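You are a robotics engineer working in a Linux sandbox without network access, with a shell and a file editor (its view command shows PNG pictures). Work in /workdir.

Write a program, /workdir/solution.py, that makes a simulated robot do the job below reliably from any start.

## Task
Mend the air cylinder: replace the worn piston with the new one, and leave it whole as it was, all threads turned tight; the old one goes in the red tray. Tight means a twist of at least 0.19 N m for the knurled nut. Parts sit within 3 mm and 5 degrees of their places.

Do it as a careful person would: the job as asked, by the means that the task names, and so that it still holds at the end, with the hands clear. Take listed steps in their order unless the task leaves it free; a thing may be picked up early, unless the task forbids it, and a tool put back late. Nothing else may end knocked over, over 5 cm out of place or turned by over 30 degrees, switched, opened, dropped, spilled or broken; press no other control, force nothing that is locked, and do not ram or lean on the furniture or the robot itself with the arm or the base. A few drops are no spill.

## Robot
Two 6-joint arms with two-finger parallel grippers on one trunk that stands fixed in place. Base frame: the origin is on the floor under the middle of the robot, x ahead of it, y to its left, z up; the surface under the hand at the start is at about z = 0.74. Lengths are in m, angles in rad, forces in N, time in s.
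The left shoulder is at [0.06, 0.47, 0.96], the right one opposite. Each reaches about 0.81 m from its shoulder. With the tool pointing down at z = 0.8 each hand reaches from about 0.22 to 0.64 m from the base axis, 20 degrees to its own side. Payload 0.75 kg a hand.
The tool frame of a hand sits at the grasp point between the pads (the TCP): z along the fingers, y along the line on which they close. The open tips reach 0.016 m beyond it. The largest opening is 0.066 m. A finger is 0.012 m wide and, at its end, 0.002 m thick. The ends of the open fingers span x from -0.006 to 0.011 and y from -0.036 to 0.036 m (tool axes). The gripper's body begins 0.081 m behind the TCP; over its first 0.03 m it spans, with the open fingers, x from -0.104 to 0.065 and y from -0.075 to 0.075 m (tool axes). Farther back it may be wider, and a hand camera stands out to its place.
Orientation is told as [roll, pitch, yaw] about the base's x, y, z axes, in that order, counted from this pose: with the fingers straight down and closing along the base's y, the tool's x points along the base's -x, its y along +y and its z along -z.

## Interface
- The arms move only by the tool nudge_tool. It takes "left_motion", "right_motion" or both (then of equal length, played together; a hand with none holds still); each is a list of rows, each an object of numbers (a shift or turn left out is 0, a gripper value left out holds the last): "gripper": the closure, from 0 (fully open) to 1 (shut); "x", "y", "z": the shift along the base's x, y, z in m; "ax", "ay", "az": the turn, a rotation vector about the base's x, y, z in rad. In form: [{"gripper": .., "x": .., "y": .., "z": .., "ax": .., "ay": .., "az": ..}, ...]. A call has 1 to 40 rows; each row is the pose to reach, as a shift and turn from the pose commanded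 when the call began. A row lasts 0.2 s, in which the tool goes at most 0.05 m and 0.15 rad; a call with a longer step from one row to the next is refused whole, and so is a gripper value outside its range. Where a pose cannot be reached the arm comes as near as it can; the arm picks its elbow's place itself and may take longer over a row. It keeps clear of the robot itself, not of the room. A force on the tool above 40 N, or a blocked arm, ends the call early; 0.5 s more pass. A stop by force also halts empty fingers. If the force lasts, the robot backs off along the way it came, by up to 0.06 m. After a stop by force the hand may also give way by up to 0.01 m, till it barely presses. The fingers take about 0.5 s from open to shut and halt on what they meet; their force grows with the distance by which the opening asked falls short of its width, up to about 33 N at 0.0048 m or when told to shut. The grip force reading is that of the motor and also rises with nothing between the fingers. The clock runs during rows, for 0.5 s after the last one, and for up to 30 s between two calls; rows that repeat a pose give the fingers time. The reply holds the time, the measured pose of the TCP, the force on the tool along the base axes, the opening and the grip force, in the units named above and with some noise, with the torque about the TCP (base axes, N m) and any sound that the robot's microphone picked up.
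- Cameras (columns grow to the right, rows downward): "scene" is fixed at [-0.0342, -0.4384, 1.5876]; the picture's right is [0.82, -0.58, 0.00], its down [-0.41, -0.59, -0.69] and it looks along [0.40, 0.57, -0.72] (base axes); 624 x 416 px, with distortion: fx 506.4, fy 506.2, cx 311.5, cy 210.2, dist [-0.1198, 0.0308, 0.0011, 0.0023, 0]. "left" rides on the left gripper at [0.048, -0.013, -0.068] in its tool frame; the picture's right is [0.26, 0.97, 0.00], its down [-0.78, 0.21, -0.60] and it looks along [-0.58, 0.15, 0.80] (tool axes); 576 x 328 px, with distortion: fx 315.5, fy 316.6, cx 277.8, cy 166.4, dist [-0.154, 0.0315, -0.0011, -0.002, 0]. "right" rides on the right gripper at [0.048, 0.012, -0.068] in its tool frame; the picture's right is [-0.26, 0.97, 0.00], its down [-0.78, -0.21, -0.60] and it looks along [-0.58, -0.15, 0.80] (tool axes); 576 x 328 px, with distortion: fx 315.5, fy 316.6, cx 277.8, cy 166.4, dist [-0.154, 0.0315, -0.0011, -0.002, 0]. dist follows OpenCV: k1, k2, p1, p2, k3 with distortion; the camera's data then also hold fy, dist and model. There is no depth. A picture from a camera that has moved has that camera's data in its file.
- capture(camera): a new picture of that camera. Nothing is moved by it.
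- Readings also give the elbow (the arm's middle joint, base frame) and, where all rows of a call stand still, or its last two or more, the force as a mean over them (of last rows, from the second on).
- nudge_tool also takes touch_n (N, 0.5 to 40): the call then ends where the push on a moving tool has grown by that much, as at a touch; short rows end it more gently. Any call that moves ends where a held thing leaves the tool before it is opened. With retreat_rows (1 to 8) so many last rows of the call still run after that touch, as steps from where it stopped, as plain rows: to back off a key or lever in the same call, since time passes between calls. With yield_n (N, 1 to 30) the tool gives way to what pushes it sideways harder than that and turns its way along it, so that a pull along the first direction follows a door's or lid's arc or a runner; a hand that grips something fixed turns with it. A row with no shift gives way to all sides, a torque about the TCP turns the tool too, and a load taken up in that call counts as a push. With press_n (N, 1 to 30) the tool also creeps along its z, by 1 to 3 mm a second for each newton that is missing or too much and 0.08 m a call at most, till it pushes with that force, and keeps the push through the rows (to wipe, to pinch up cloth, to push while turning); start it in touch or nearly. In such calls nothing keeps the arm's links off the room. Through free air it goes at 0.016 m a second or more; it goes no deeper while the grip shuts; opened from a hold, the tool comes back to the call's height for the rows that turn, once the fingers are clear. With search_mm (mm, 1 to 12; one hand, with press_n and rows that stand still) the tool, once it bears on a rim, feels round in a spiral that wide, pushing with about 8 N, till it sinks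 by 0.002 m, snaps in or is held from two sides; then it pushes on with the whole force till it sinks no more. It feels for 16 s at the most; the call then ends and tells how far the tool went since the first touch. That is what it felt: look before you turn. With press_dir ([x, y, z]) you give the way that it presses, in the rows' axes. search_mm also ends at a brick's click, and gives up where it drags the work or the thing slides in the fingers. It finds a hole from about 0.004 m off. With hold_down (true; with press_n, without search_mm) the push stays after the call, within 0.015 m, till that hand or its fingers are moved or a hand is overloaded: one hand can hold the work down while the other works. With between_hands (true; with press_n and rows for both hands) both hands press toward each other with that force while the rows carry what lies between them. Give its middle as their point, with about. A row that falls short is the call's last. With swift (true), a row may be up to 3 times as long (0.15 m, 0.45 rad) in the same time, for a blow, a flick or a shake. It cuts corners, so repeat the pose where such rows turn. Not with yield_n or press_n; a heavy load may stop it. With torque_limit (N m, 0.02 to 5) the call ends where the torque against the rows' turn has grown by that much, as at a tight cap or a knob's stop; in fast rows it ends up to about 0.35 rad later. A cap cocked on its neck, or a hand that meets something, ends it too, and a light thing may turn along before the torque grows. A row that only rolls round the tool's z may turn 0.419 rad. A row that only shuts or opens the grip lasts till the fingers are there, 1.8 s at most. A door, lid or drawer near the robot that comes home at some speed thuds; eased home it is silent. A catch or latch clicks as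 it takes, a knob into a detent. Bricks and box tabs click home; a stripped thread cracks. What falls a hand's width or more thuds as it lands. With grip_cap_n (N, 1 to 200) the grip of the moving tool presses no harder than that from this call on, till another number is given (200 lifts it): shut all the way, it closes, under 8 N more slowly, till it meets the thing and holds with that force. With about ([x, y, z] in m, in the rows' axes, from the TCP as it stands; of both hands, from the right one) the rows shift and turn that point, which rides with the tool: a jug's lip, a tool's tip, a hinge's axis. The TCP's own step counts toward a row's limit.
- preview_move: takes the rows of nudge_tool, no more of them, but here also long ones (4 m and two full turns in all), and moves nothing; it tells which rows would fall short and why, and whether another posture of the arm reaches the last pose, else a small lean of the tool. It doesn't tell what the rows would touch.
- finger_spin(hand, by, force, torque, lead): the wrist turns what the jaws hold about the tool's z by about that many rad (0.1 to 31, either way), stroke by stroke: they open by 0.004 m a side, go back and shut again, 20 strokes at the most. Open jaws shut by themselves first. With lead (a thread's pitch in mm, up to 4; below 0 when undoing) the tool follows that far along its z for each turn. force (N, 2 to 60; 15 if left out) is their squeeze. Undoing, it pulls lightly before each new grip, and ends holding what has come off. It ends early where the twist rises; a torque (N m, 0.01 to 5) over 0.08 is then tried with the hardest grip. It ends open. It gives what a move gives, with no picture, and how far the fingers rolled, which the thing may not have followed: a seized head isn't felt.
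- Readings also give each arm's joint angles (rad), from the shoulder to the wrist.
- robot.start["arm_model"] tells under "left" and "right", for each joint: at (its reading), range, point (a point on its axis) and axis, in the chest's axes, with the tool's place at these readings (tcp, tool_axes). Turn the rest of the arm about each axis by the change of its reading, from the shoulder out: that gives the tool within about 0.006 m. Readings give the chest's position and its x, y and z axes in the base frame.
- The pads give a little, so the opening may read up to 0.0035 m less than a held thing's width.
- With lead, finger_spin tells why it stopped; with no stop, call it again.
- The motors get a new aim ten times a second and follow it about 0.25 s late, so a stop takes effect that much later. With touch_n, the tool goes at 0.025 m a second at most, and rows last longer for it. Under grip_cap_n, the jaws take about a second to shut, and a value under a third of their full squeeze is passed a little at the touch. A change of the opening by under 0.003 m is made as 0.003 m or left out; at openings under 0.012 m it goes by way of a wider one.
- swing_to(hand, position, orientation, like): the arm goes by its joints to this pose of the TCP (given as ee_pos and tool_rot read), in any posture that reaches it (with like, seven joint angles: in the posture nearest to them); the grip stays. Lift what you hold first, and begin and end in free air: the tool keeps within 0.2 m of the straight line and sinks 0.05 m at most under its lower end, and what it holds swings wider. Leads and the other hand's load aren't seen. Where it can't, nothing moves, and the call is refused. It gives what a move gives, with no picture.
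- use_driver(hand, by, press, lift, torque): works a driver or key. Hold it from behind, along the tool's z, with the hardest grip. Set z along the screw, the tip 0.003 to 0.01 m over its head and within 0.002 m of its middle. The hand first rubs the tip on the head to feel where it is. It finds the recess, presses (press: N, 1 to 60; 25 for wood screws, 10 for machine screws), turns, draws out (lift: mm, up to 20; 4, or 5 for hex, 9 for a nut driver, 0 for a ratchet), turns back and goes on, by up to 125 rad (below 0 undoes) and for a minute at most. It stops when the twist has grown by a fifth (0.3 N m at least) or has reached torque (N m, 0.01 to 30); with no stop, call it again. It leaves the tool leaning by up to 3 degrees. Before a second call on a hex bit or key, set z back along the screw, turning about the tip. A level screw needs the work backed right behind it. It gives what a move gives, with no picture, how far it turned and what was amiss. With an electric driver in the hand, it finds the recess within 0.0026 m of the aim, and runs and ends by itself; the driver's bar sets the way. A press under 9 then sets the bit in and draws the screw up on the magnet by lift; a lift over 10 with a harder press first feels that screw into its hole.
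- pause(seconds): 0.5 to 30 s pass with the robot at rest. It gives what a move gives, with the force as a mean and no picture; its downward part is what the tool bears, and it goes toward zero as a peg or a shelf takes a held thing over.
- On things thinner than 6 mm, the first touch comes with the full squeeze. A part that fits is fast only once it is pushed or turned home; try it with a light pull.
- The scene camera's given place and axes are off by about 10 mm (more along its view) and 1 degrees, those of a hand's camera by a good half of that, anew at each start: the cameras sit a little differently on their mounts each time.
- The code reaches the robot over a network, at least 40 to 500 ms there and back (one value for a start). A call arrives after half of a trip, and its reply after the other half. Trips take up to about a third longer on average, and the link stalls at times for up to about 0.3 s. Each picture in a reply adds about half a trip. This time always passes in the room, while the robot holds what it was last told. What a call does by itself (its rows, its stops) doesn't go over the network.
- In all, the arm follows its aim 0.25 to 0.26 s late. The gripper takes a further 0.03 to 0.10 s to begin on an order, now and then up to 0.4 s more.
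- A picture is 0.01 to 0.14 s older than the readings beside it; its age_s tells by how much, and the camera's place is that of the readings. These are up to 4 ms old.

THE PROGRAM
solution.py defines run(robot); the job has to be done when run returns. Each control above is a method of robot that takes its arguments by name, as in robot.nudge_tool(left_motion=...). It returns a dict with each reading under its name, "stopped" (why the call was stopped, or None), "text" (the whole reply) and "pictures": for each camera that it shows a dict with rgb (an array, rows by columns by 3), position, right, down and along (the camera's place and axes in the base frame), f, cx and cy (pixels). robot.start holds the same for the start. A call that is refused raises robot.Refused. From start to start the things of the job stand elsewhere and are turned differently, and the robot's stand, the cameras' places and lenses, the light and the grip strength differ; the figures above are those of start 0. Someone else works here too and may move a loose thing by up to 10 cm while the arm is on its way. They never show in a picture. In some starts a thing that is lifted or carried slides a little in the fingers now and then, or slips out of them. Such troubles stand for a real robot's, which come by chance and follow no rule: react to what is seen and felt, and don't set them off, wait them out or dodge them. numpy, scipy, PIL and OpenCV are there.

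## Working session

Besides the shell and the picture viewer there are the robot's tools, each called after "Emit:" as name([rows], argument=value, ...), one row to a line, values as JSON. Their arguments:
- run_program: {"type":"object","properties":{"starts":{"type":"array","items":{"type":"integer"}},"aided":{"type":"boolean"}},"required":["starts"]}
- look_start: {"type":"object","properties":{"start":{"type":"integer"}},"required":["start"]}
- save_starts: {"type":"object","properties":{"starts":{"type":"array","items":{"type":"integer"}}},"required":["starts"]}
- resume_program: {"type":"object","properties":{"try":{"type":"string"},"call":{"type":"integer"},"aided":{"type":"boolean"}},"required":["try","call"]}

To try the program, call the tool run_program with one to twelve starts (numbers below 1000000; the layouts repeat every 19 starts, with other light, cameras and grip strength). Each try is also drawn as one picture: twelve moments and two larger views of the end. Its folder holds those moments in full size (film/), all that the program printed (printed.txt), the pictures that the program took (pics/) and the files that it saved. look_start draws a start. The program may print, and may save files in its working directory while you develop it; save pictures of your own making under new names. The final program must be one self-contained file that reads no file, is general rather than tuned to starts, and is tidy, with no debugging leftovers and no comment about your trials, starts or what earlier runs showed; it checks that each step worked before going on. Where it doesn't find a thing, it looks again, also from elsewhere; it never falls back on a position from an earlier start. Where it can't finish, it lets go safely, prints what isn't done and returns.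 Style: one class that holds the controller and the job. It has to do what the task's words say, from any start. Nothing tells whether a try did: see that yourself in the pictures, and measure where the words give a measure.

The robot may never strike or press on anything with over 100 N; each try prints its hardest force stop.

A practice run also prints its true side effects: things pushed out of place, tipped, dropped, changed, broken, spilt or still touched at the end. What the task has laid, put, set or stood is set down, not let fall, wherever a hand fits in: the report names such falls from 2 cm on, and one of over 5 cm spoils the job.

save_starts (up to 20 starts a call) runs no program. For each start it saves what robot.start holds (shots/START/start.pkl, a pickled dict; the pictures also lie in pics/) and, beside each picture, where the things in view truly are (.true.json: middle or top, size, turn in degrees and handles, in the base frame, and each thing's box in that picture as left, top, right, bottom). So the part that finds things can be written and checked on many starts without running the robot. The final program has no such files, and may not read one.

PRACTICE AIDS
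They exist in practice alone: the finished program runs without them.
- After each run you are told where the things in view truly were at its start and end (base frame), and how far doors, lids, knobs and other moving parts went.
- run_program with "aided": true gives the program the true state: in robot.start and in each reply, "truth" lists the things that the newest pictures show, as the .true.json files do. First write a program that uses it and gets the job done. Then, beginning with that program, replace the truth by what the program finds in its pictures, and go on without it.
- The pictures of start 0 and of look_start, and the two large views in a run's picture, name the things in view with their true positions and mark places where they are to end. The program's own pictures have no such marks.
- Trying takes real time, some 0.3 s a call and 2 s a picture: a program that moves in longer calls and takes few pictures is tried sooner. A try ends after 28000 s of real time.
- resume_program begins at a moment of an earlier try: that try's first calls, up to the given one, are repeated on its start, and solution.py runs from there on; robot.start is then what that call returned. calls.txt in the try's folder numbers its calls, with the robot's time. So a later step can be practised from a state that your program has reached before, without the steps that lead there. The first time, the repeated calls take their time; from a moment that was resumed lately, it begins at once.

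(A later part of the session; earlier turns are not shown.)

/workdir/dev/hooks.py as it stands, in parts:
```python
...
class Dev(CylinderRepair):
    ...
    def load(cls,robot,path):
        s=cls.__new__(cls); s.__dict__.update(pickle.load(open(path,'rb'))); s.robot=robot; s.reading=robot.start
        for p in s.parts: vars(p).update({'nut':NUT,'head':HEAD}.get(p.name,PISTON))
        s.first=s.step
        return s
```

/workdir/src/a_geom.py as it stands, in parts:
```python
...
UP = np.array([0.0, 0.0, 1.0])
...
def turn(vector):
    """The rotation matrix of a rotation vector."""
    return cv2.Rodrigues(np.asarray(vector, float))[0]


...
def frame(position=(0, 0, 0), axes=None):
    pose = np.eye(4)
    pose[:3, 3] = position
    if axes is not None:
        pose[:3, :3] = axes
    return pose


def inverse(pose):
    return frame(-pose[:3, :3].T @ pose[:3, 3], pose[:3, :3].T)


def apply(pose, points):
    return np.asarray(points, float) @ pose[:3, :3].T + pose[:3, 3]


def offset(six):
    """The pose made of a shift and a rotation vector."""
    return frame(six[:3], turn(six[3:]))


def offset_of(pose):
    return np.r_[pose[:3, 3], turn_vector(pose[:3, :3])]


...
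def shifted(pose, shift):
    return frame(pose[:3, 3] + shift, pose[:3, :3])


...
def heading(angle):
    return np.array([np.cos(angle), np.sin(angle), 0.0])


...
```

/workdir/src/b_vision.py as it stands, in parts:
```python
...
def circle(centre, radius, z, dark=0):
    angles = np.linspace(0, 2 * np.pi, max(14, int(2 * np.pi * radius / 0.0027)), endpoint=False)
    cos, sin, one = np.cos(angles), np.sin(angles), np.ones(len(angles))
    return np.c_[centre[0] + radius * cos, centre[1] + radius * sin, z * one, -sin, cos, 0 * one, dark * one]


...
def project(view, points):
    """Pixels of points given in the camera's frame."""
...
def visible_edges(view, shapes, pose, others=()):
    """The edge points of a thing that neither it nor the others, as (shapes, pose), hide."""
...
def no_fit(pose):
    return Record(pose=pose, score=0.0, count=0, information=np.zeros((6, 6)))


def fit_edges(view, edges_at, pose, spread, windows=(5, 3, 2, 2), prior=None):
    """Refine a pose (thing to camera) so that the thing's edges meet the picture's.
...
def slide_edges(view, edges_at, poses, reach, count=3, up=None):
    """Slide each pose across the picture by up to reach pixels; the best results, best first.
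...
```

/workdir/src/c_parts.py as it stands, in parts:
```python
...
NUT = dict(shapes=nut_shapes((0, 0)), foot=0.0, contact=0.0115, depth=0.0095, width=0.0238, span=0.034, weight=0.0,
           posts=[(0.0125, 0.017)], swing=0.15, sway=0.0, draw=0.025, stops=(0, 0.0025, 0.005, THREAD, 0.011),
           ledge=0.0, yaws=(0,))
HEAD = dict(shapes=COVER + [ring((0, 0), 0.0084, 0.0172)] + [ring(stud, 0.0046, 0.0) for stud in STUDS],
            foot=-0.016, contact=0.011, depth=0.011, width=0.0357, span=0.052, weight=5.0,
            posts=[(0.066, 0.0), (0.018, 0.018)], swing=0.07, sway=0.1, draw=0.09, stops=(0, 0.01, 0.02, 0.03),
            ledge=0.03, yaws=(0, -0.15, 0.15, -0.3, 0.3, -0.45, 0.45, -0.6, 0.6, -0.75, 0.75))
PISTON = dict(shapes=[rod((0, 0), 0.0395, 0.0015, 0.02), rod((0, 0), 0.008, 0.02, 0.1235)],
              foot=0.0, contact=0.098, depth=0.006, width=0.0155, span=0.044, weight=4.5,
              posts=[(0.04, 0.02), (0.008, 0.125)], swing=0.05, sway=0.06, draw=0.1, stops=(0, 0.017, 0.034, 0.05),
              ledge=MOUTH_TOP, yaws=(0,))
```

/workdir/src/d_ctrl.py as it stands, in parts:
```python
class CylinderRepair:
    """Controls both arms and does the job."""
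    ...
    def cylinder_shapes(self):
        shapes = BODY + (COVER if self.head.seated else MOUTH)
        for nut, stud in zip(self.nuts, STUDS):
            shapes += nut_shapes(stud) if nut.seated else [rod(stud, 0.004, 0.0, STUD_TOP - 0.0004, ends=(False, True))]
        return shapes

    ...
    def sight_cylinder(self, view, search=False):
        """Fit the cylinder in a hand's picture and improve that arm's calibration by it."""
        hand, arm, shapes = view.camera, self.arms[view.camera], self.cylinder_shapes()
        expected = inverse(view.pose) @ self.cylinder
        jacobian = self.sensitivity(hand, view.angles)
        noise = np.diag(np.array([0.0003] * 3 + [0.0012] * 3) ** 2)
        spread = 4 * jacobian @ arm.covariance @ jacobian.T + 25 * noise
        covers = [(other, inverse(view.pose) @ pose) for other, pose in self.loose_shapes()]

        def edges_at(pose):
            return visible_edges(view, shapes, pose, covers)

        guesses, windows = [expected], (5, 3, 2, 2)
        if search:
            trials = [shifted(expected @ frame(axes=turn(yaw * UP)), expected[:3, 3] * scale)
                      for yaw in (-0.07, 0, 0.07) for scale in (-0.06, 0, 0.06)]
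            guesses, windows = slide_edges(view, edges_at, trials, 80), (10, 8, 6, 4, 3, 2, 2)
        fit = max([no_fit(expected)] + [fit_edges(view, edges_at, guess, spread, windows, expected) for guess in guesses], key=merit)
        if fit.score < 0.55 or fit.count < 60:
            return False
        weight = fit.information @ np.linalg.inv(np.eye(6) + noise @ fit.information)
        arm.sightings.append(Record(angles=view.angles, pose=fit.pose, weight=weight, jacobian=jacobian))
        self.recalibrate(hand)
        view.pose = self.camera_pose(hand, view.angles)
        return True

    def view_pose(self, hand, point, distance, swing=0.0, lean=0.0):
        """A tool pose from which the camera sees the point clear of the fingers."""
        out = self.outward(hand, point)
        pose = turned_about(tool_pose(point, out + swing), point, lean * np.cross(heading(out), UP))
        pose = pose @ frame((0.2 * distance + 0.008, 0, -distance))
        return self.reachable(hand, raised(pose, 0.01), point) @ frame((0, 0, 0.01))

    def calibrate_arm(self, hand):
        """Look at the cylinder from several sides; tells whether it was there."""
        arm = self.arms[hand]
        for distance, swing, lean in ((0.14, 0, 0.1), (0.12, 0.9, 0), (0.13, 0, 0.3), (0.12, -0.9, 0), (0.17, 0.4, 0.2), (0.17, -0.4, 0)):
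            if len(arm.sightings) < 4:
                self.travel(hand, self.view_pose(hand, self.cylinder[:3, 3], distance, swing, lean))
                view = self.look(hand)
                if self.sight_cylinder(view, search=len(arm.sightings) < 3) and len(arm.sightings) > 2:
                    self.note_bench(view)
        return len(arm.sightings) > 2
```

```bash
cd /workdir && sed -n 260,510p src/e_job.py; cat dev/hooks.py dev/full.py dev/build.sh
```

```text
        """Take a part to where it belongs, as often as it takes for it to be seen there."""
        trouble = "the %s did not get to its place" % part.name
        for _ in range(TRIES):
            try:
                hand, lean = self.locate(part, target())
                if arrived():
                    return
                self.pick(hand, part, lean)
                place(hand, part, lean)
            except RuntimeError as mishap:
                trouble = mishap
                self.recover()
                if any(arm.part for arm in self.arms.values()):
                    break
        raise RuntimeError(trouble)

    def align(self, hand, height):
        """Hold the part upright this far above its seat, after a fresh look at both."""
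        part = self.arms[hand].part
        self.sight_cylinder(self.measure_grip(hand))
        self.move(hand, self.carrying(hand, raised(self.cylinder @ part.seat, height)), speed=0.04)

    def pass_rim(self, hand, rim, depth, wiggle):
        """Lower the held part past a rim that it may catch on, this far above its seat; feel round if it does."""
        part = self.arms[hand].part
        target = raised(self.cylinder @ part.seat, rim - depth)
        for attempt in range(3):
            if attempt:
                self.move(hand, self.carrying(hand, raised(target, depth + 0.008)), speed=0.04)
                self.align(hand, rim + 0.004)
            self.move(hand, self.carrying(hand, target), speed=0.02)
            for size in (0.0, 0.5 * wiggle, wiggle):
                if size:
                    circle_round = [target @ frame(size * heading(angle), turn(12 * size * np.sin(1.5 * angle) * UP))
                                    for angle in np.linspace(0, 4 * np.pi, 25)]
                    self.follow(hand, [self.carrying(hand, pose) for pose in circle_round + [target]])
                if part.pose[2, 3] < target[2, 3] + depth - 0.0035:
                    return
        raise RuntimeError("the %s does not go in" % part.name)

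    # ------------------------------------------------------------------------------ the nuts

    def nut_height(self, nut):
        return float(np.clip(nut.pose[2, 3] - self.cylinder[2, 3], 0, THREAD))

    def embrace(self, hand, nut, lean):
        """Centre the open fingers on a nut that sits on its stud, leaving the wrist wound as it is."""
        nut.pose = raised(self.cylinder @ nut.seat, self.nut_height(nut))
        goal = raised(self.grasp_pose(hand, nut, lean), max(0.002 + 0.016 * lean - self.nut_height(nut), 0))
        goal = goal @ frame(axes=turn((self.arms[hand].angles[5] - self.solve(hand, goal)[5]) * UP))
        for _ in range(3):
            miss = self.true_pose(hand)[:3, 3] - goal[:3, 3]
            if norm(miss[:2]) < 0.002 and abs(miss[2]) < 0.0028:
                return
            self.move(hand, goal, speed=0.04)

    def stroke(self, hand, nut, lean, start, end, **options):
        """Take a new grip on a nut and turn it by rolling the wrist from start to end."""
        self.set_opening(hand, STROKE_OPENING)
        self.embrace(hand, nut, lean)
        self.roll(hand, start)
        self.roll(hand, end, opening=0.0, rise=0.6 * LEAD * (start - end), **options)
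        if not self.holds(hand, nut):
            raise RuntimeError("the fingers came off a nut")
        nut.pose = raised(nut.pose, LEAD * (start - self.arms[hand].angles[5]))

    def unscrew(self, hand, nut, lean):
        """Turn a nut till a light pull lifts it; it ends gripped."""
        for _ in range(12):
            self.stroke(hand, nut, lean, SWEEP, -SWEEP)
            if self.nut_height(nut) > THREAD - 0.0003:
                before = self.true_pose(hand)
                self.rise(hand, 0.015, 0.04)
                lifted = self.true_pose(hand)[2, 3] - before[2, 3]
                if lifted > 0.004 and self.reading[hand + "_ft_force"][2] > -10:
                    nut.pose = raised(self.cylinder @ nut.seat, THREAD + lifted)
                    return
                self.move(hand, before, speed=0.04)
        raise RuntimeError("a nut does not come off")

    def run_on(self, hand, nut, lean):
        """Set the held nut on its stud and run it down to just above the head."""
        arm, seat = self.arms[hand], self.cylinder @ nut.seat
        self.travel(hand, self.carrying(hand, raised(seat, STUD_TOP + 0.018)))
        self.align(hand, STUD_TOP + 0.006)
        if tilt_of(self.true_pose(hand)) > lean + 0.2:
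            raise RuntimeError("a nut has tilted in the fingers")
        self.pass_rim(hand, STUD_TOP, STUD_TOP - THREAD + 0.002, 0.002)
        start = arm.angles[5]
        self.roll(hand, SWEEP, 0.25)
        arm.part, nut.pose = None, raised(seat, THREAD - LEAD * (arm.angles[5] - start))
        for _ in range(8):
            half = min((self.nut_height(nut) - 0.0005) / LEAD / 2, SWEEP)
            if half > 0.3:
                self.stroke(hand, nut, lean, -half, half, torque_limit=0.2)
        self.set_opening(hand, STROKE_OPENING)
        self.rise(hand, 0.05)

    def twist(self, hand):
        """The twist that the wrist exerts, from how far it lags behind its command."""
        arm = self.arms[hand]
        return (arm.command[5] - arm.sag[5] - arm.angles[5]) * STIFFNESS[5]

    def tighten(self, nut, twist):
        """Turn a nut till it resists with this twist; returns how far the wrist turned."""
        hand, lean = self.locate(nut)
        if self.height_on_seat(nut) > 0.003:
            raise RuntimeError("a nut is not down on the head")
        turned = 0.0
        for _ in range(8):
            self.stroke(hand, nut, lean, -1.0, -1.0)
            while self.arms[hand].command[5] < 1.0:
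                step = 0.08 if self.twist(hand) > 0.09 or turned < 0.2 else 0.2
                self.roll(hand, self.arms[hand].command[5] + step)
                turned += step
                if self.twist(hand) > twist:
                    self.roll(hand, self.arms[hand].angles[5])
                    self.set_opening(hand, STROKE_OPENING)
                    self.rise(hand, 0.05)
                    return turned
        raise RuntimeError("a nut does not get tight")

    # ------------------------------------------------------------------------------ the job

    def survey(self):
        for hand in HANDS:
            self.anchor(hand)
            for _ in range(3):
                if self.calibrate_camera(hand):
                    break
                self.roll(hand, self.arms[hand].angles[5] + 0.4, opening=FULL_OPENING)
            self.park(hand)
        self.find_cylinder()
        for hand in HANDS:
            self.park(hand)
        views = self.overview()
        for view in views:
            fit = fit_standing(view, self.cylinder_shapes(), [self.cylinder], 30, [0.02, 0.02, 0.012, 0.015, 0.015, 0.03])
            if fit.score > 0.55 and fit.count > 200:
                self.corrections[view.camera] = self.cylinder @ inverse(fit.place)
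                view.pose = self.corrections[view.camera] @ view.pose
                self.note_bench(view)
        self.find_tray(views)
        for view in chain(views, self.sweep(self.cylinder[:3, 3], 0.2)):
            self.new.pose = self.scan(view, self.new)
            if self.new.pose is not None:
                break
        else:
            raise RuntimeError("the new piston is not to be found")
        self.head_place = next(iter(self.free_places(self.head)), None)

    def on_bench(self, part):
        return part.pose[2, 3] + part.foot < TABLE + 0.008

    def take_off(self, part):
        self.bring(part, lambda: None, lambda: self.on_bench(part), lambda hand, *_: self.put_aside(hand))

    def remove_nuts(self):
        left = list(self.nuts)
        while left:
            left.sort(key=lambda nut: self.arms[self.choose_arm(nut, None)[0]].parked)
            self.take_off(left.pop(0))

    def remove_head(self):
        self.take_off(self.head)
        self.head_place = None

    def in_tray(self):
        self.find_tray(self.overview())
        inside = np.abs(apply(inverse(self.tray), self.worn.pose[:3, 3])[:2]) < TRAY_SIZE[:2] / 2 - 0.03
        return self.on_bench(self.worn) and inside.all()

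    def lay_in_tray(self, hand, part, lean):
        for _ in range(4):
            tray = self.tray
            self.travel(hand, self.carrying(hand, raised(tray, TRAY_SIZE[2] + 0.03)))
            self.find_tray([self.measure_grip(hand)] + self.overview())
            if apart(tray, self.tray) < 0.012:
                break
        if tilt_of(self.carrying(hand, self.tray) @ self.arms[hand].grip) > 0.2:
            raise RuntimeError("the tray is out of the %s arm's reach" % hand)
        self.set_down(hand, raised(self.tray, TRAY_FLOOR))

    def remove_piston(self):
        self.bring(self.worn, lambda: self.tray, self.in_tray, self.lay_in_tray)

    def lower_piston(self, hand, part, lean):
        seat, rim = self.cylinder @ part.seat, MOUTH_TOP - BORE_FLOOR
        self.travel(hand, self.carrying(hand, raised(seat, part.draw)))
        self.align(hand, rim + 0.014)
        self.align(hand, rim + 0.006)
        self.pass_rim(hand, rim, 0.012, 0.005)
        self.pass_rim(hand, 0.008, 0.011, 0.003)
        self.release(hand)

    def lower_head(self, hand, part, lean):
        self.travel(hand, self.carrying(hand, raised(self.cylinder, part.draw + 0.005)))
        self.align(hand, ROD_TOP - part.foot + 0.006)
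        self.pass_rim(hand, ROD_TOP - part.foot, 0.012, 0.004)
        self.align(hand, STUD_TOP - part.foot + 0.006)
        self.pass_rim(hand, STUD_TOP - part.foot, 0.01, 0.004)
        self.pass_rim(hand, 0.007, 0.01, 0.002)
        self.release(hand)

    def fit(self, part, place):
        self.bring(part, lambda: self.cylinder @ part.seat, lambda: self.height_on_seat(part) < 0.003, place)

    def fit_piston(self):
        self.fit(self.new, self.lower_piston)

    def fit_head(self):
        self.fit(self.head, self.lower_head)
        self.head.seated = True

    def fit_nuts(self):
        for nut in self.nuts:
            self.fit(nut, self.run_on)

    def tighten_nuts(self):
        """Crosswise: all snug, then round after round till none gives any more."""
        for twist in (SNUG, TIGHT, TIGHT, TIGHT):
            turned = [self.tighten(nut, twist) for nut in self.nuts]
            if twist == TIGHT and max(turned[:3]) < 0.35:
                return

    def steps(self):
        return [("finding the parts", self.survey), ("taking off the nuts", self.remove_nuts),
                ("lifting off the head", self.remove_head), ("putting the worn piston in the tray", self.remove_piston),
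                ("fitting the new piston", self.fit_piston), ("fitting the head", self.fit_head),
                ("running on the nuts", self.fit_nuts), ("tightening the nuts", self.tighten_nuts)]

    def run(self):
        steps = self.steps()
        try:
            while steps:
                steps[0][1]()
                steps.pop(0)
            print("The cylinder is mended.")
        except RuntimeError as trouble:
            print("Stopped because %s. Not done: %s." % (trouble, ", ".join(name for name, _ in steps)))
            self.recover()
        for hand in HANDS:
            with suppress(RuntimeError):
                self.park(hand)


def run(robot):
    CylinderRepair(robot).run()

import pickle, time, os, traceback, copy
np.set_printoptions(precision=4,suppress=True,linewidth=220)
_LOG=open('dev.log','w',buffering=1)
def log(*a): print(*a,file=_LOG)
def mm(v): return np.round(np.asarray(v)*1e3,1)
def overlay(view,items,name,sc=2):
    im=cv2.resize((255*(view.image.clip(0,255)/255.)**.75).astype(np.uint8),None,fx=sc,fy=sc,interpolation=cv2.INTER_CUBIC)
    for (shapes,pose),col in zip(items,((0,255,0),(255,0,255),(0,255,255),(255,255,0))*3):
        e=visible_edges(view,shapes,pose,[i for i in items if i[0] is not shapes])
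        for p in project(view,apply(pose,e[:,:3])): cv2.circle(im,tuple(np.round((p+.5)*sc-.5).astype(int).tolist()),1,col,-1)
    cv2.imwrite(name,im[...,::-1])
_fs=fit_standing; _fe=fit_edges; _ft=fit_tray; FITS=[]; EFITS=[]
def fit_standing(*a,**k):
    f=_fs(*a,**k); FITS.append((round(f.score,2),f.count)); return f
def fit_edges(*a,**k):
    f=_fe(*a,**k); EFITS.append(f); return f
TN={'nut':'knurled nut','head':'cylinder head'}
class Dev(CylinderRepair):
    n=0; truth=None; shift=None; depth=0
    def call(self,name,**k):
        try: rep=super().call(name,**k)
        except RuntimeError as e: self.n+=1; log('!! REFUSED',name,e); raise
        self.n+=1
        if rep.get('truth'): self.truth=rep['truth']
        extra=[l for l in rep['text'].split('\n') if not l.startswith(('clock','left_','right_','chest','left joints','right joints','taken','stops so far'))]
        if extra: log('!! #%d t=%s'%(self.n,rep.get('clock')),name,'|',' / '.join(extra)[:230])
        return rep
    def look(self,camera):
        v=super().look(camera); v.n=self.n
        d={k:x for k,x in vars(v).items() if k not in('image','maps')}
        os.makedirs('caps',exist_ok=True); cv2.imwrite('caps/%04d_%s.png'%(self.n,camera),v.image.round().clip(0,255).astype(np.uint8)[...,::-1])
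        d['free']=np.packbits(d['free']); d['truth']=self.truth; d['cyl']=self.cylinder
        d['parts']=[(p.pose,p.seated) for p in self.parts]; d['grips']={h:(a.grip if a.part else None) for h,a in self.arms.items()}
        if camera in HANDS: d['tool']=self.true_pose(camera); d['opening']=self.opening(camera)
        pickle.dump(d,open('caps/%04d_%s.pkl'%(self.n,camera),'wb'))
        return v
    def show(self,h,tag='',ref=None):
        a=self.arms[h]; P=self.true_pose(h); r=self.reading
        ref=np.zeros(3) if ref is None else ref
        log('  #%d'%self.n,h[0],tag,'pos',*mm(P[:3,3]-ref),'| tilt %.2f'%tilt_of(P),'q7 %.2f'%a.angles[5],'| lag',*mm(a.command-self.holding_command(h,a.angles)).round().astype(int),'| F',*r[h+'_ft_force'],'Mz',r[h+'_ft_torque'][2],'| open',r[h+'_opening'],r[h+'_finger_force'])
    def vs(self,part,pose=None):
        pose=part.pose if pose is None else pose
        if not self.truth or self.cylinder is None: return ''
        if self.shift is None:
            t=[t for t in self.truth if t['name']=='cylinder head' and 'centre' in t]
            if not t: return ''
            self.shift=np.r_[np.array(t[0]['centre'][:2])-self.cylinder[:2,3],0]
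        c=apply(pose,(0,0,{'nut':.0085,'head':.001}.get(part.name,.0625)))+self.shift
        t=[t for t in self.truth if t['name']==TN.get(part.name,part.name) and 'centre' in t]
        if not t: return 'truth ?'
        t=min(t,key=lambda t:norm(t['centre']-c)); return 'err %s tilt %.1f/%s'%(mm(c-t['centre']),np.degrees(tilt_of(pose)),t['tilt'])
    def rel(self,pose): return None if pose is None else mm(pose[:3,3]-self.cylinder[:3,3])
    def calibrate_camera(self,h):
        EFITS.clear(); r=super().calibrate_camera(h); log('cam',h,round(max(f.score for f in EFITS),2)); return r
    def sight_cylinder(self,view,search=False):
        EFITS.clear(); e=inverse(view.pose)@self.cylinder; r=super().sight_cylinder(view,search)
        f=max(EFITS+[no_fit(e)],key=merit); log('  #%d'%self.n,'sight',view.camera,r,'%.2f'%f.score,f.count,*mm(offset_of(inverse(e)@f.pose))); return r
    def fit_near(self,view,part):
        FITS.clear(); p=super().fit_near(view,part); log(' #%d'%self.n,'near',part.name,FITS,self.rel(p),self.vs(part,p) if p is not None else 'NONE '+self.vs(part)); return p
    def scan(self,view,part,taken=()):
        FITS.clear(); p=super().scan(view,part,taken); log(' #%d'%self.n,'scan',view.camera,part.name,FITS,self.rel(p),self.vs(part,p) if p is not None else ''); return p
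    def find_tray(self,views):
        super().find_tray(views); log(' #%d'%self.n,'tray',self.rel(self.tray),round(np.degrees(bearing(self.tray[:3,0]))),[(np.round(np.array(t['centre'])-self.cylinder[:3,3]-self.shift,3),t['yaw']) for t in self.truth or [] if t['name']=='red tray' and 'centre' in t and self.shift is not None][:1])
    def locate(self,part,target=None):
        h,l=super().locate(part,target); log(' #%d'%self.n,'located',part.name,h,'lean %.2f'%l); return h,l
    def measure_grip(self,h):
        EFITS.clear(); a=self.arms[h]; g=a.grip; v=super().measure_grip(h); f=max(EFITS,key=merit)
        log('  #%d'%self.n,'grip',a.part.name,'%.2f'%f.score,f.count,len(EFITS),'contact',mm(apply(a.grip,a.part.contact*UP)),'axis',a.grip[:2,2].round(3),'at',self.rel(a.part.pose),self.vs(a.part),'F',self.reading[h+'_ft_force']); return v
    def stroke(self,h,nut,lean,s,e,**o):
        try: super().stroke(h,nut,lean,s,e,**o)
        finally: self.show(h,'stroke %.1f h=%.1f'%(e,self.nut_height(nut)*1e3),apply(self.cylinder,nut.seat[:3,3]))
    def rise(self,h,height,speed=0.08):
        P=self.true_pose(h); super().rise(h,height,speed)
        if speed<0.05: self.show(h,'rise %.3f'%height,P[:3,3])
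    def twist(self,h):
        t=super().twist(h)
        if self.__dict__.get('tn')!=self.n: self.tn=self.n; self.tw.append('%.2f:%.2f/%.2f'%(self.arms[h].angles[5],t,self.reading[h+'_ft_torque'][2]))
        return t
    def tighten(self,nut,tw):
        self.tw=[]
        try: r=super().tighten(nut,tw); log(' tightened',self.nuts.index(nut),tw,round(r,2)); return r
        finally: log('   ',*self.tw)
    inrim=False
    def follow(self,h,poses,**o):
        super().follow(h,poses,**o)
        if self.inrim: p=self.arms[h].part; self.show(h,'rim %d part %s'%(len(poses),mm(p.pose[:3,3]-(self.cylinder@p.seat)[:3,3])),poses[-1][:3,3])
    def pass_rim(self,h,rim,depth,w):
        self.inrim=True; log('  pass_rim',rim,depth)
        try: super().pass_rim(h,rim,depth,w)
        finally: self.inrim=False
    def set_down(self,h,target,yaw=None):
        log(' #%d set_down'%self.n,self.arms[h].part.name,self.rel(target)); super().set_down(h,target,yaw)
    def release(self,h):
        p=self.arms[h].part; self.show(h,'release z=%s'%mm(p.pose[2,3]+p.foot-TABLE)); super().release(h)
    def recover(self):
        log('!! RECOVER',traceback.format_exc(limit=-4)[-700:]); super().recover()
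    def steps(self):
        def wrap_(k,name,f):
            def g():
                log('== #%d t=%s %s cpu %.0f'%(self.n,self.reading['clock'],name,time.process_time())); self.step=k; self.dump('s%d'%k); f()
            return name,g
        return [wrap_(k,n,f) for k,(n,f) in enumerate(super().steps())][self.first:self.last]
    first=0; last=99
    def dump(self,name):
        d={k:v for k,v in self.__dict__.items() if k not in('robot','reading')}
        pickle.dump(d,open(name+'.pkl','wb'))
    @classmethod
    def load(cls,robot,path):
        s=cls.__new__(cls); s.__dict__.update(pickle.load(open(path,'rb'))); s.robot=robot; s.reading=robot.start
        for p in s.parts: vars(p).update({'nut':NUT,'head':HEAD}.get(p.name,PISTON))
        s.first=s.step
        return s
def run(robot):
    j=Dev(robot); j.truth=robot.start.get('truth'); j.run(); log('END',j.n,j.reading['clock'])
#!/bin/bash
cd /workdir; cat src/*.py dev/hooks.py "$@" > solution.py; python3 -m py_compile solution.py
```

```bash
cd /workdir && for s in 1 3 8 13; do echo "--- $s"; cut -c1-170 runs/016_start$s/dev.log | head -40; done; ls runs/016_start1
```

```text
--- 1
== #0 t=0.0 finding the parts cpu 1
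cam left 0.97
cam right 0.96
  #17 sight left True 0.77 465 5.9 -24.9 7.9 -31.9 18.9 -44.0
  #20 sight left True 0.87 389 0.1 0.7 -4.7 7.9 3.3 -0.7
  #22 sight left True 0.86 394 -0.1 1.3 -2.5 6.3 -0.9 1.0
  #24 sight left True 0.86 352 0.3 0.9 -1.6 6.1 -5.5 2.4
  #30 sight right True 0.83 292 2.5 -26.9 -4.0 3.2 67.5 13.4
  #33 sight right True 0.84 310 0.1 0.2 0.8 5.6 2.4 1.7
  #36 sight right True 0.83 328 -0.4 -0.3 0.1 -0.4 1.7 0.5
  #39 sight right True 0.83 344 -0.1 0.5 -0.1 4.0 7.3 1.0
 #45 tray [ 69.9 207.2 -98. ] 84 []
 #45 scan scene new piston [(0.92, 221)] [ -91.6  215.7 -100.1] err [-2.5  1.9 -1.6] tilt 0.3/0
END 45 92.2 [  54.9 -160.3  -82. ]
--- 3
== #0 t=0.0 finding the parts cpu 1
cam left 0.95
cam right 0.97
  #17 sight left True 0.85 426 9.9 11.2 -0.7 11.4 -16.2 -19.8
  #19 sight left True 0.88 340 0.3 0.5 0.2 2.6 -3.3 1.1
  #22 sight left True 0.89 405 -0.1 -0.2 0.2 0.0 -0.2 -1.1
  #25 sight left True 0.90 339 0.0 0.2 -0.3 3.0 -1.2 0.6
  #31 sight right False 0.55 337 1.5 8.5 -1.6 37.6 -12.0 -57.8
  #34 sight right True 0.86 428 0.8 9.9 3.5 43.4 70.0 -38.3
  #37 sight right True 0.82 413 0.2 -0.2 -0.7 1.5 1.8 4.1
  #40 sight right True 0.84 409 -0.1 -0.4 -0.1 -3.6 1.4 -0.1
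  #44 sight right True 0.82 464 0.1 -0.4 -0.6 1.2 1.5 -1.0
 #49 tray [ 97.7 153.2 -98. ] 72 []
 #49 scan scene new piston [(0.94, 226)] [-91.1 228.  -99.9] err [ 1.5 -1.8 -1.4] tilt 0.5/0
END 49 91.1 [  -8.3 -168.8  -82. ]
--- 8
== #0 t=0.0 finding the parts cpu 1
cam left 0.95
cam right 0.96
  #17 sight left True 0.89 426 8.2 13.0 1.2 8.1 -17.6 -46.9
  #19 sight left True 0.92 400 -0.2 -0.8 0.6 -3.9 0.5 -1.5
  #22 sight left True 0.87 403 -0.1 -0.8 0.5 0.3 -1.4 -1.8
  #25 sight left True 0.91 362 -0.4 0.5 0.1 2.1 -0.5 -0.0
  #31 sight right True 0.80 470 7.0 22.1 1.5 12.0 -18.7 55.8
  #34 sight right True 0.86 364 0.6 -1.0 -0.1 -0.2 -3.7 -2.1
  #37 sight right True 0.85 388 0.2 0.3 0.2 -0.2 -1.5 1.0
  #40 sight right True 0.86 390 -0.0 -0.4 -0.2 -3.6 2.7 -0.5
 #46 tray [ 71.8 167.8 -98. ] 72 []
 #46 scan scene new piston [(0.92, 221)] [ -90.5  232.  -101. ] err [ 3.3 -0.9 -2.5] tilt 0.2/0
END 46 91.0 [ -67.2 -155.2  -82. ]
--- 13
== #0 t=0.0 finding the parts cpu 1
cam left 0.92
cam right 1.0
  #16 sight left True 0.81 483 19.9 5.6 -2.7 23.0 -21.1 46.3
  #18 sight left True 0.87 424 -0.4 -0.1 0.0 -0.2 0.2 -0.2
  #20 sight left True 0.85 458 0.2 -0.2 -0.2 -0.0 -0.8 -0.9
  #22 sight left True 0.84 402 -0.2 0.1 0.2 2.7 -1.7 1.2
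  #28 sight right True 0.57 296 12.3 -4.8 -3.7 9.2 -39.1 -86.7
  #31 sight right True 0.59 234 1.0 2.2 4.8 4.1 40.5 14.5
  #34 sight right True 0.59 238 3.5 -3.1 -4.0 -4.5 20.3 -7.0
  #37 sight right True 0.66 289 0.5 2.4 -0.2 -2.6 18.3 11.1
 #43 tray [ 82.2 189.3 -98. ] 84 []
 #43 scan scene new piston [(0.95, 229)] [-87.6 186.  -99.7] err [ 2.2  1.2 -1.2] tilt 0.3/0
END 43 95.0 [  59.7 -158.2  -82. ]
bench.png
calls.txt
caps
dev.log
film
film.png
pics
printed.txt
s0.pkl
s1.pkl
solution.py
```

```bash
cd /workdir && cat dev/lib.py dev/mont.py && ls runs/016_start13/caps && cat > dev/lib.py <<'E'
import pickle,glob,sys,time
exec(''.join(open(f).read() for f in sorted(glob.glob('/workdir/src/*.py'))))
np.set_printoptions(precision=4,suppress=True,linewidth=220)
def mm(v): return np.round(np.asarray(v)*1e3,1)
def loadcap(run,n):
    f=glob.glob('/workdir/runs/%s/caps/%04d_*.pkl'%(run,n))[0]
    d=pickle.load(open(f,'rb')); im=cv2.imread(f[:-3]+'png')[...,::-1].astype(np.float32)
    v=Record(**d); v.image=np.ascontiguousarray(im); v.maps=None
    v.free=np.unpackbits(d['free'])[:im.shape[0]*im.shape[1]].reshape(im.shape[:2]).copy()
    return v
def loadjob(run,k):
    s=CylinderRepair.__new__(CylinderRepair); s.__dict__.update(pickle.load(open('/workdir/runs/%s/s%d.pkl'%(run,k),'rb')))
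    for p in s.parts: vars(p).update({'nut':NUT,'head':HEAD}.get(p.name,PISTON))
    return s
def overlay(view,items,name=None,sc=2):
    im=cv2.resize((255*(view.image.clip(0,255)/255.)**.75).astype(np.uint8),None,fx=sc,fy=sc,interpolation=cv2.INTER_CUBIC)
    for (shapes,pose),col in zip(items,((0,255,0),(255,0,255),(0,255,255),(255,255,0))*3):
        e=visible_edges(view,shapes,pose,[i for i in items if i[0] is not shapes])
        for p in project(view,apply(pose,e[:,:3])): cv2.circle(im,tuple(np.round((p+.5)*sc-.5).astype(int).tolist()),1,col,-1)
    if name: cv2.imwrite(name,im[...,::-1])
    return im
def grid(ims,cols,name):
    h=max(i.shape[0] for i in ims); w=max(i.shape[1] for i in ims)
    out=np.zeros((h*((len(ims)+cols-1)//cols),w*cols,3),np.uint8)
    for k,i in enumerate(ims): out[k//cols*h:k//cols*h+i.shape[0],k%cols*w:k%cols*w+i.shape[1]]=i
    cv2.imwrite(name,out[...,::-1])
E
cat > /tmp/a.py <<'E'
exec(open('/workdir/dev/lib.py').read())
j=loadjob('016_start13',1)
ims=[]
for n,s in zip((28,31,34,37),j.arms['right'].sightings):
    v=loadcap('016_start13',n); ims.append(overlay(v,[(j.cylinder_shapes(),s.pose)],sc=1))
print(j.arms['right'].errors, j.arms['left'].errors)
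grid(ims,2,'/tmp/o.png')
E
python3 /tmp/a.py
```

```text
import glob
exec(''.join(open(f).read() for f in sorted(glob.glob('/workdir/src/*.py'))))
import pickle
np.set_printoptions(precision=4,suppress=True,linewidth=220)
def mm(v): return np.round(np.asarray(v)*1e3,1)
import sys,glob
from PIL import Image,ImageDraw
def mont(files,out,cols=3,scale=1.0,rot=False):
    ims=[Image.open(f).convert('RGB') for f in files]
    w=int(max(i.width for i in ims)*scale);h=int(max(i.height for i in ims)*scale)
    W=Image.new('RGB',(w*cols,h*((len(ims)+cols-1)//cols)))
    for j,(im,f) in enumerate(zip(ims,files)):
        if rot: im=im.rotate(180)
        im=im.resize((int(im.width*scale),int(im.height*scale)),Image.LANCZOS)
        ImageDraw.Draw(im).text((3,3),f.split('/')[-1],fill=(255,255,0))
        W.paste(im,((j%cols)*w,(j//cols)*h))
    W.save(out)
if __name__=='__main__':
    a=sys.argv
    mont(a[4:],a[1],int(a[2]),abs(float(a[3])),float(a[3])<0)
0010_scene.pkl
0010_scene.png
0011_left.pkl
0011_left.png
0012_right.pkl
0012_right.png
0016_left.pkl
0016_left.png
0018_left.pkl
0018_left.png
0020_left.pkl
0020_left.png
0022_left.pkl
0022_left.png
0028_right.pkl
0028_right.png
0031_right.pkl
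0031_right.png
0034_right.pkl
0034_right.png
0037_right.pkl
0037_right.png
0041_scene.pkl
0041_scene.png
0042_left.pkl
0042_left.png
0043_right.pkl
0043_right.png
[ 0.0401  0.0124 -0.0049 -0.0098  0.0055 -0.0231  0.0033 -0.0082  0.0082  0.0002 -0.0002 -0.0004 -0.0197  0.0063 -0.0114] [ 0.0067 -0.0006  0.      0.0389 -0.007  -0.0333 -0.0051  0.0073  0.0017  0.      0.     -0.      0.0007  0.      0.0004]
```

View /tmp/o.png

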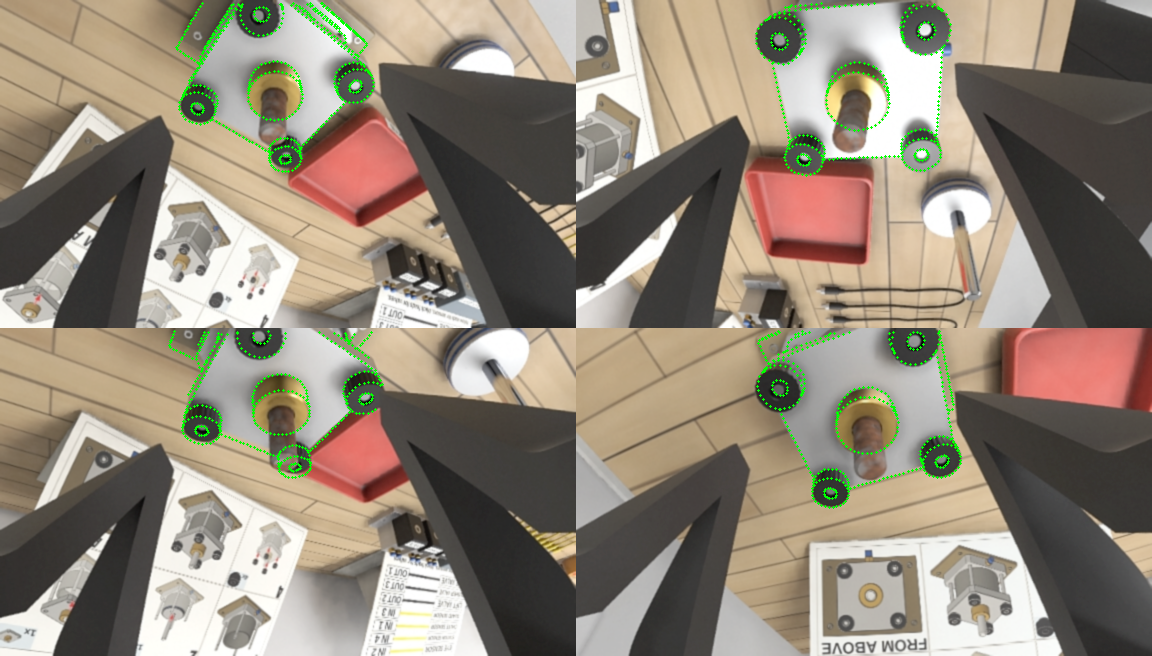

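```bash
cd /workdir && cat > /tmp/a.py <<'E'
exec(open('/workdir/dev/lib.py').read())
j=loadjob('016_start13',1)
ims=[]
sh=j.cylinder_shapes()
for n,s in zip((28,31,34,37),j.arms['right'].sightings):
    v=loadcap('016_start13',n)
    cov=[(j.worn.shapes,s.pose@j.worn.seat)]
    ea=lambda p: visible_edges(v,sh,p,[(j.worn.shapes,p@j.worn.seat)])
    best=[]
    for rx in (-.1,0,.1):
      for ry in (-.1,0,.1):
        f=fit_edges(v,ea,s.pose@offset([0,0,0,rx,ry,0]),[.02]*3+[.1]*3,(10,8,6,4,3,2,2))
        best.append(f)
    print(n,[round(f.score,2) for f in best]); f=max(best,key=merit)
    print(mm(offset_of(inverse(s.pose)@f.pose)), 'vs expected', mm(offset_of(inverse(inverse(v.pose)@j.cylinder)@f.pose)))
    ims.append(overlay(v,[(sh,f.pose)],sc=1))
grid(ims,2,'/tmp/o.png')
E
python3 /tmp/a.py
```

```text
28 [0.57, 0.57, 0.83, 0.56, 0.59, 0.83, 0.54, 0.58, 0.81]
[-1.2 -0.5  0.9 -3.4 95.1 26.3] vs expected [ 11.   -5.2  -2.8   9.3  55.9 -60. ]
31 [0.85, 0.85, 0.85, 0.85, 0.85, 0.85, 0.85, 0.85, 0.85]
[-0.3 -0.3  0.6 -2.6 60.2 13.2] vs expected [  0.7   1.9   5.4   1.3 100.6  27.8]
34 [0.47, 0.9, 0.91, 0.88, 0.91, 0.91, 0.47, 0.91, 0.91]
[-0.4 -0.1 -0.7 -6.6 64.6 19.2] vs expected [  3.   -3.2  -4.7 -10.7  84.9  12.2]
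37 [0.5, 0.87, 0.87, 0.56, 0.87, 0.87, 0.55, 0.87, 0.87]
[-0.7 -0.3  1.8 13.1 50.7 13. ] vs expected [-0.2  2.   1.6 10.3 69.1 23.9]
```

```bash
cd /workdir && python3 - <<'E'
import re
p='src/d_ctrl.py'; s=open(p).read()
old=s[s.index("        guesses, windows = [expected], (5, 3, 2, 2)\n"):s.index("        weight = fit.information @")]
new='''        def best(guesses, windows=(10, 8, 6, 4, 3, 2, 2)):
            fits = [fit_edges(view, edges_at, guess, spread, windows, expected) for guess in guesses]
            return max(fits + [no_fit(expected)], key=merit)

        if search:
            trials = [shifted(expected @ frame(axes=turn(yaw * UP)), expected[:3, 3] * scale)
                      for yaw in (-0.07, 0, 0.07) for scale in (-0.06, 0, 0.06)]
            rough = best(slide_edges(view, edges_at, trials, 80)).pose
            fit = best([rough] + [rough @ frame(axes=turn(0.09 * heading(k * np.pi / 3))) for k in range(6)])
        else:
            fit = best([expected], (5, 3, 2, 2))
        if fit.score < (0.68 if search else 0.55) or fit.count < 60:
            return False
'''
s=s.replace(old,new)
s=s.replace("frame((0.2 * distance + 0.008, 0, -distance))","frame((0.3 * distance + 0.012, 0, -distance))")
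s=s.replace("self.sight_cylinder(view, search=len(arm.sightings) < 3)","self.sight_cylinder(view, search=True)")
open(p,'w').write(s)
E
dev/build.sh dev/full.py
```

```text
(no output)
```

Emit:
run_program(starts=[0,13], aided=true)

```text
start 0: the program ran to its end; ended at 559 s after 286 calls; force stops 0; side effects: none; picture: runs/017_start0/film.png
truly, at the start (base frame, m): new piston middle [0.231, 0.255, 0.802], turned -117.0 degrees; cylinder head middle [0.326, -0.01, 0.839], turned -90.0 degrees; knurled nut middle [0.288, 0.028, 0.846], turned -90.0 degrees; knurled nut middle [0.364, 0.028, 0.846], turned -90.0 degrees; knurled nut middle [0.288, -0.048, 0.846], turned -90.0 degrees; knurled nut middle [0.364, -0.048, 0.846], turned -90.0 degrees; worn piston middle [0.326, -0.01, 0.832], turned -90.0 degrees; red tray top [0.376, 0.187, 0.744], turned -95.0 degrees; red tray middle [0.376, 0.187, 0.755], turned -95.0 degrees; cylinder leaflet middle [0.635, -0.053, 0.873], turned -79.0 degrees; black plug middle [0.412, 0.365, 0.746], turned -90.0 degrees; black lead middle [0.288, 0.39, 0.743]; black plug middle [0.412, 0.415, 0.746], turned -90.0 degrees; black plug middle [0.412, 0.465, 0.746], turned -90.0 degrees; black lead middle [0.288, 0.49, 0.743]; black plug middle [0.412, 0.515, 0.746], turned -90.0 degrees
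truly, at the end (base frame, m): new piston middle [0.231, 0.255, 0.802], turned -117.0 degrees; cylinder head middle [0.326, -0.01, 0.839], turned -90.0 degrees; knurled nut middle [0.288, 0.028, 0.846], turned -90.0 degrees; knurled nut middle [0.364, 0.028, 0.846], turned -90.0 degrees; knurled nut middle [0.252, -0.07, 0.752], turned -75.0 degrees; knurled nut middle [0.364, -0.048, 0.846], turned -90.0 degrees; worn piston middle [0.326, -0.01, 0.832], turned -90.0 degrees; red tray top [0.376, 0.187, 0.744], turned -95.0 degrees; black lead middle [0.288, 0.39, 0.743]; black lead middle [0.288, 0.49, 0.743]; black plug middle [0.412, 0.415, 0.746], turned -90.0 degrees; black plug middle [0.412, 0.465, 0.746], turned -90.0 degrees; black plug middle [0.412, 0.365, 0.746], turned -90.0 degrees; black plug middle [0.412, 0.515, 0.746], turned -90.0 degrees; black plug middle [0.412, 0.564, 0.746], turned -90.0 degrees; red tray middle [0.376, 0.187, 0.755], turned -95.0 degrees
Stopped because the nut is not to be found. Not done: taking off the nuts, lifting off the head, putting the worn piston in the tray, fitting the new piston, fitting the head, running on the nuts, tightening the nuts.

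start 13: the program ran to its end; ended at 682 s after 277 calls; force stops 0; side effects: cy piston is still touched; picture: runs/017_start13/film.png
truly, at the start (base frame, m): new piston middle [0.336, 0.075, 0.802], turned 49.0 degrees; cylinder head middle [0.426, -0.11, 0.839], turned -90.0 degrees; knurled nut middle [0.388, -0.072, 0.846], turned -90.0 degrees; knurled nut middle [0.464, -0.072, 0.846], turned -90.0 degrees; knurled nut middle [0.388, -0.148, 0.846], turned -90.0 degrees; knurled nut middle [0.464, -0.148, 0.846], turned -90.0 degrees; worn piston middle [0.426, -0.11, 0.832], turned -90.0 degrees; red tray top [0.504, 0.082, 0.744], turned -96.0 degrees; red tray middle [0.504, 0.082, 0.755], turned -96.0 degrees; black lead middle [0.388, 0.29, 0.743]; black plug middle [0.512, 0.265, 0.746], turned -90.0 degrees; black lead middle [0.388, 0.39, 0.743]
truly, at the end (base frame, m): new piston middle [0.317, 0.043, 0.803], turned 46.0 degrees; cylinder head middle [0.342, -0.289, 0.757], turned -90.0 degrees; knurled nut middle [0.46, -0.287, 0.749], turned -111.0 degrees; knurled nut middle [0.508, -0.248, 0.749], turned -110.0 degrees; knurled nut middle [0.511, -0.317, 0.749], turned -116.0 degrees; worn piston middle [0.504, 0.083, 0.806], turned -84.0 degrees; red tray top [0.504, 0.082, 0.744], turned -96.0 degrees; red tray middle [0.504, 0.082, 0.755], turned -96.0 degrees; black lead middle [0.388, 0.29, 0.743]; black plug middle [0.512, 0.265, 0.746], turned -90.0 degrees; black plug middle [0.512, 0.315, 0.746], turned -90.0 degrees
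Stopped because the right hand met something. Not done: fitting the new piston, fitting the head, running on the nuts, tightening the nuts.
```

```bash
cd /workdir; cut -c1-200 runs/017_start0/dev.log | sed -n 1,90p
```

```text
== #0 t=0.0 finding the parts cpu 1
cam left 0.96
cam right 1.0
  #17 sight left True 0.83 398 0.7 15.0 0.8 -31.4 71.2 51.5
  #20 sight left True 0.88 399 -0.8 0.5 0.1 -2.5 2.9 -1.1
  #23 sight left True 0.86 409 -0.3 -1.1 -0.4 0.2 0.6 -1.5
  #26 sight left True 0.90 403 0.3 -0.2 -0.3 -1.4 -1.9 -0.2
  #32 sight right True 0.77 566 12.2 12.9 -2.4 -1.2 -13.0 -24.0
  #35 sight right True 0.86 459 -0.2 1.0 0.9 0.8 -0.7 1.4
  #38 sight right True 0.84 499 1.2 -0.7 -0.0 -2.3 -1.1 -3.6
  #41 sight right True 0.83 493 -1.0 0.0 -0.5 4.7 4.9 2.2
 #47 tray [ 49.  195.6 -98. ] 84 []
 #47 scan scene new piston [(0.76, 182)] [ -96.9  268.1 -100.3] err [-1.5  3.  -1.8] tilt 0.3/0
== #47 t=99.1 taking off the nuts cpu 25
  #51 sight right True 0.83 402 0.2 -0.2 0.5 -3.2 4.0 0.3
 #51 near nut [(0.87, 54), (0.87, 54)] [-37.9 -38.5   0.3] err [ 0.1 -0.5  0.8] tilt 0.1/0
 #51 located nut right lean 0.00
  #55 r stroke -2.9 h=1.5 pos 0.8 -0.1 25.3 | tilt 0.00 q7 -2.89 | lag 2 6 0 0 0 -8 | F 0.3 0.6 -1.4 Mz -0.04 | open 0.0232 33.1
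  #58 r stroke -2.9 h=2.6 pos 1.0 0.1 26.2 | tilt 0.00 q7 -2.90 | lag 2 6 2 -1 -1 -3 | F -0.2 -0.6 4.4 Mz -0.04 | open 0.0232 33.2
  #61 r stroke -2.9 h=3.8 pos 1.6 0.7 26.7 | tilt 0.01 q7 -2.89 | lag 3 6 1 -1 4 -8 | F 1.6 1.3 -0.5 Mz -0.01 | open 0.0232 32.8
  #64 r stroke -2.9 h=4.9 pos 0.8 -0.1 27.6 | tilt 0.00 q7 -2.89 | lag 1 5 2 1 -3 -9 | F -0.3 -0.6 1.7 Mz -0.04 | open 0.0232 32.7
  #67 r stroke -2.9 h=6.1 pos 1.0 0.1 28.6 | tilt 0.00 q7 -2.89 | lag 2 6 1 -1 -1 -10 | F 0.0 0.1 0.6 Mz -0.03 | open 0.0232 33.3
  #70 r stroke -2.9 h=7.2 pos 0.5 -0.3 29.4 | tilt 0.00 q7 -2.89 | lag 1 7 1 1 -3 -9 | F -1.2 -1.4 1.7 Mz -0.03 | open 0.0232 32.7
  #71 r rise 0.015 pos -0.7 -0.9 2.9 | tilt 0.01 q7 -2.89 | lag 0 -22 -9 0 18 3 | F 4.4 7.4 -19.0 Mz 0.0 | open 0.0232 32.4
  #76 r stroke -2.9 h=7.5 pos 0.8 -0.2 29.9 | tilt 0.00 q7 -2.90 | lag 2 5 0 0 0 -4 | F -0.3 0.0 -1.4 Mz -0.01 | open 0.0232 33.2
  #77 r rise 0.015 pos -1.2 -1.3 12.2 | tilt 0.00 q7 -2.90 | lag -1 -5 -6 -1 2 1 | F -1.4 -2.0 -0.7 Mz 0.0 | open 0.0202 33.7
!! RECOVER Traceback (most recent call last):
  File "solution.py", line 1167, in bring
    self.pick(hand, part, lean)
    ~~~~~~~~~^^^^^^^^^^^^^^^^^^
  File "solution.py", line 1083, in pick
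    raise RuntimeError("the fingers missed the %s" % part.name)
RuntimeError: the fingers missed the nut

!! #79 t=185.2 nudge_tool | heard: thud
  #84 sight right True 0.80 403 0.0 -0.2 0.1 -2.9 -0.3 -1.2
 #84 near nut [(0.15, 9), (0.35, 22)] None NONE err [-75.8  -0.2  20.2] tilt 0.0/0
 #84 scan right nut [(0.0, 0)] None 
 #87 scan right nut [(0.52, 33)] None 
 #89 scan scene nut [(0.68, 43)] [-70.5 -60.2 -97.9] err [ 3.5 -0.2 -3.4] tilt 0.0/90
 #92 near nut [(0.48, 29)] None NONE err [ 3.5 -0.2 -3.4] tilt 0.0/90
 #92 scan right nut [(0.29, 16)] None 
 #92 scan left nut [(0.48, 23)] None 
 #96 scan right nut [(0.47, 30)] None 
 #103 scan left nut [(0.47, 19)] None 
 #106 scan left nut [(0.0, 0)] None 
 #113 scan right nut [(0.44, 20)] None 
 #116 scan right nut [(0.4, 19)] None 
 #119 scan right nut [(0.49, 20)] None 
!! RECOVER Traceback (most recent call last):
  File "solution.py", line 1164, in bring
    hand, lean = self.locate(part, target())
                 ~~~~~~~~~~~^^^^^^^^^^^^^^^^
  File "solution.py", line 1473, in locate
    h,l=super().locate(part,target); log(' #%d'%self.n,'located',part.name,h,'lean %.2f'%l); return h,l
        ~~~~~~~~~~~~~~^^^^^^^^^^^^^
  File "solution.py", line 989, in locate
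    raise RuntimeError("the %s is not to be found" % part.name)
RuntimeError: the nut is not to be found

 #125 near nut [(0.41, 25)] None NONE err [ 3.5 -0.2 -3.4] tilt 0.0/90
 #125 scan right nut [(0.47, 29)] None 
 #129 scan right nut [(0.54, 34)] None 
 #131 scan scene nut [(0.71, 45)] [-70.4 -60.1 -97.9] err [ 3.6 -0.1 -3.4] tilt 0.0/90
 #134 near nut [(0.39, 24)] None NONE err [ 3.6 -0.1 -3.4] tilt 0.0/90
 #134 scan right nut [(0.35, 6)] None 
 #134 scan left nut [(0.55, 35)] None 
 #138 scan right nut [(0.6, 26)] None 
 #145 scan left nut [(0.0, 0)] None 
 #147 scan left nut [(0.0, 0)] None 
 #154 scan right nut [(0.0, 0)] None 
 #157 scan right nut [(0.59, 37)] None 
 #159 scan right nut [(0.42, 22)] None 
!! RECOVER Traceback (most recent call last):
  File "solution.py", line 1164, in bring
    hand, lean = self.locate(part, target())
                 ~~~~~~~~~~~^^^^^^^^^^^^^^^^
  File "solution.py", line 1473, in locate
    h,l=super().locate(part,target); log(' #%d'%self.n,'located',part.name,h,'lean %.2f'%l); return h,l
        ~~~~~~~~~~~~~~^^^^^^^^^^^^^
  File "solution.py", line 989, in locate
    raise RuntimeError("the %s is not to be found" % part.name)
RuntimeError: the nut is not to be found

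 #165 near nut [(0.43, 26)] None NONE err [ 3.6 -0.1 -3.4] tilt 0.0/90
 #165 scan right nut [(0.39, 24)] None 
 #169 scan right nut [(0.5, 32)] None 
 #171 scan scene nut [(0.71, 45)] [-70.5 -60.  -98. ] err [ 3.5 -0.  -3.5] tilt 0.0/90
 #174 near nut [(0.48, 29)] None NONE err [ 3.5 -0.  -3.5] tilt 0.0/90
 #174 scan right nut [(0.32, 6)] None 
```

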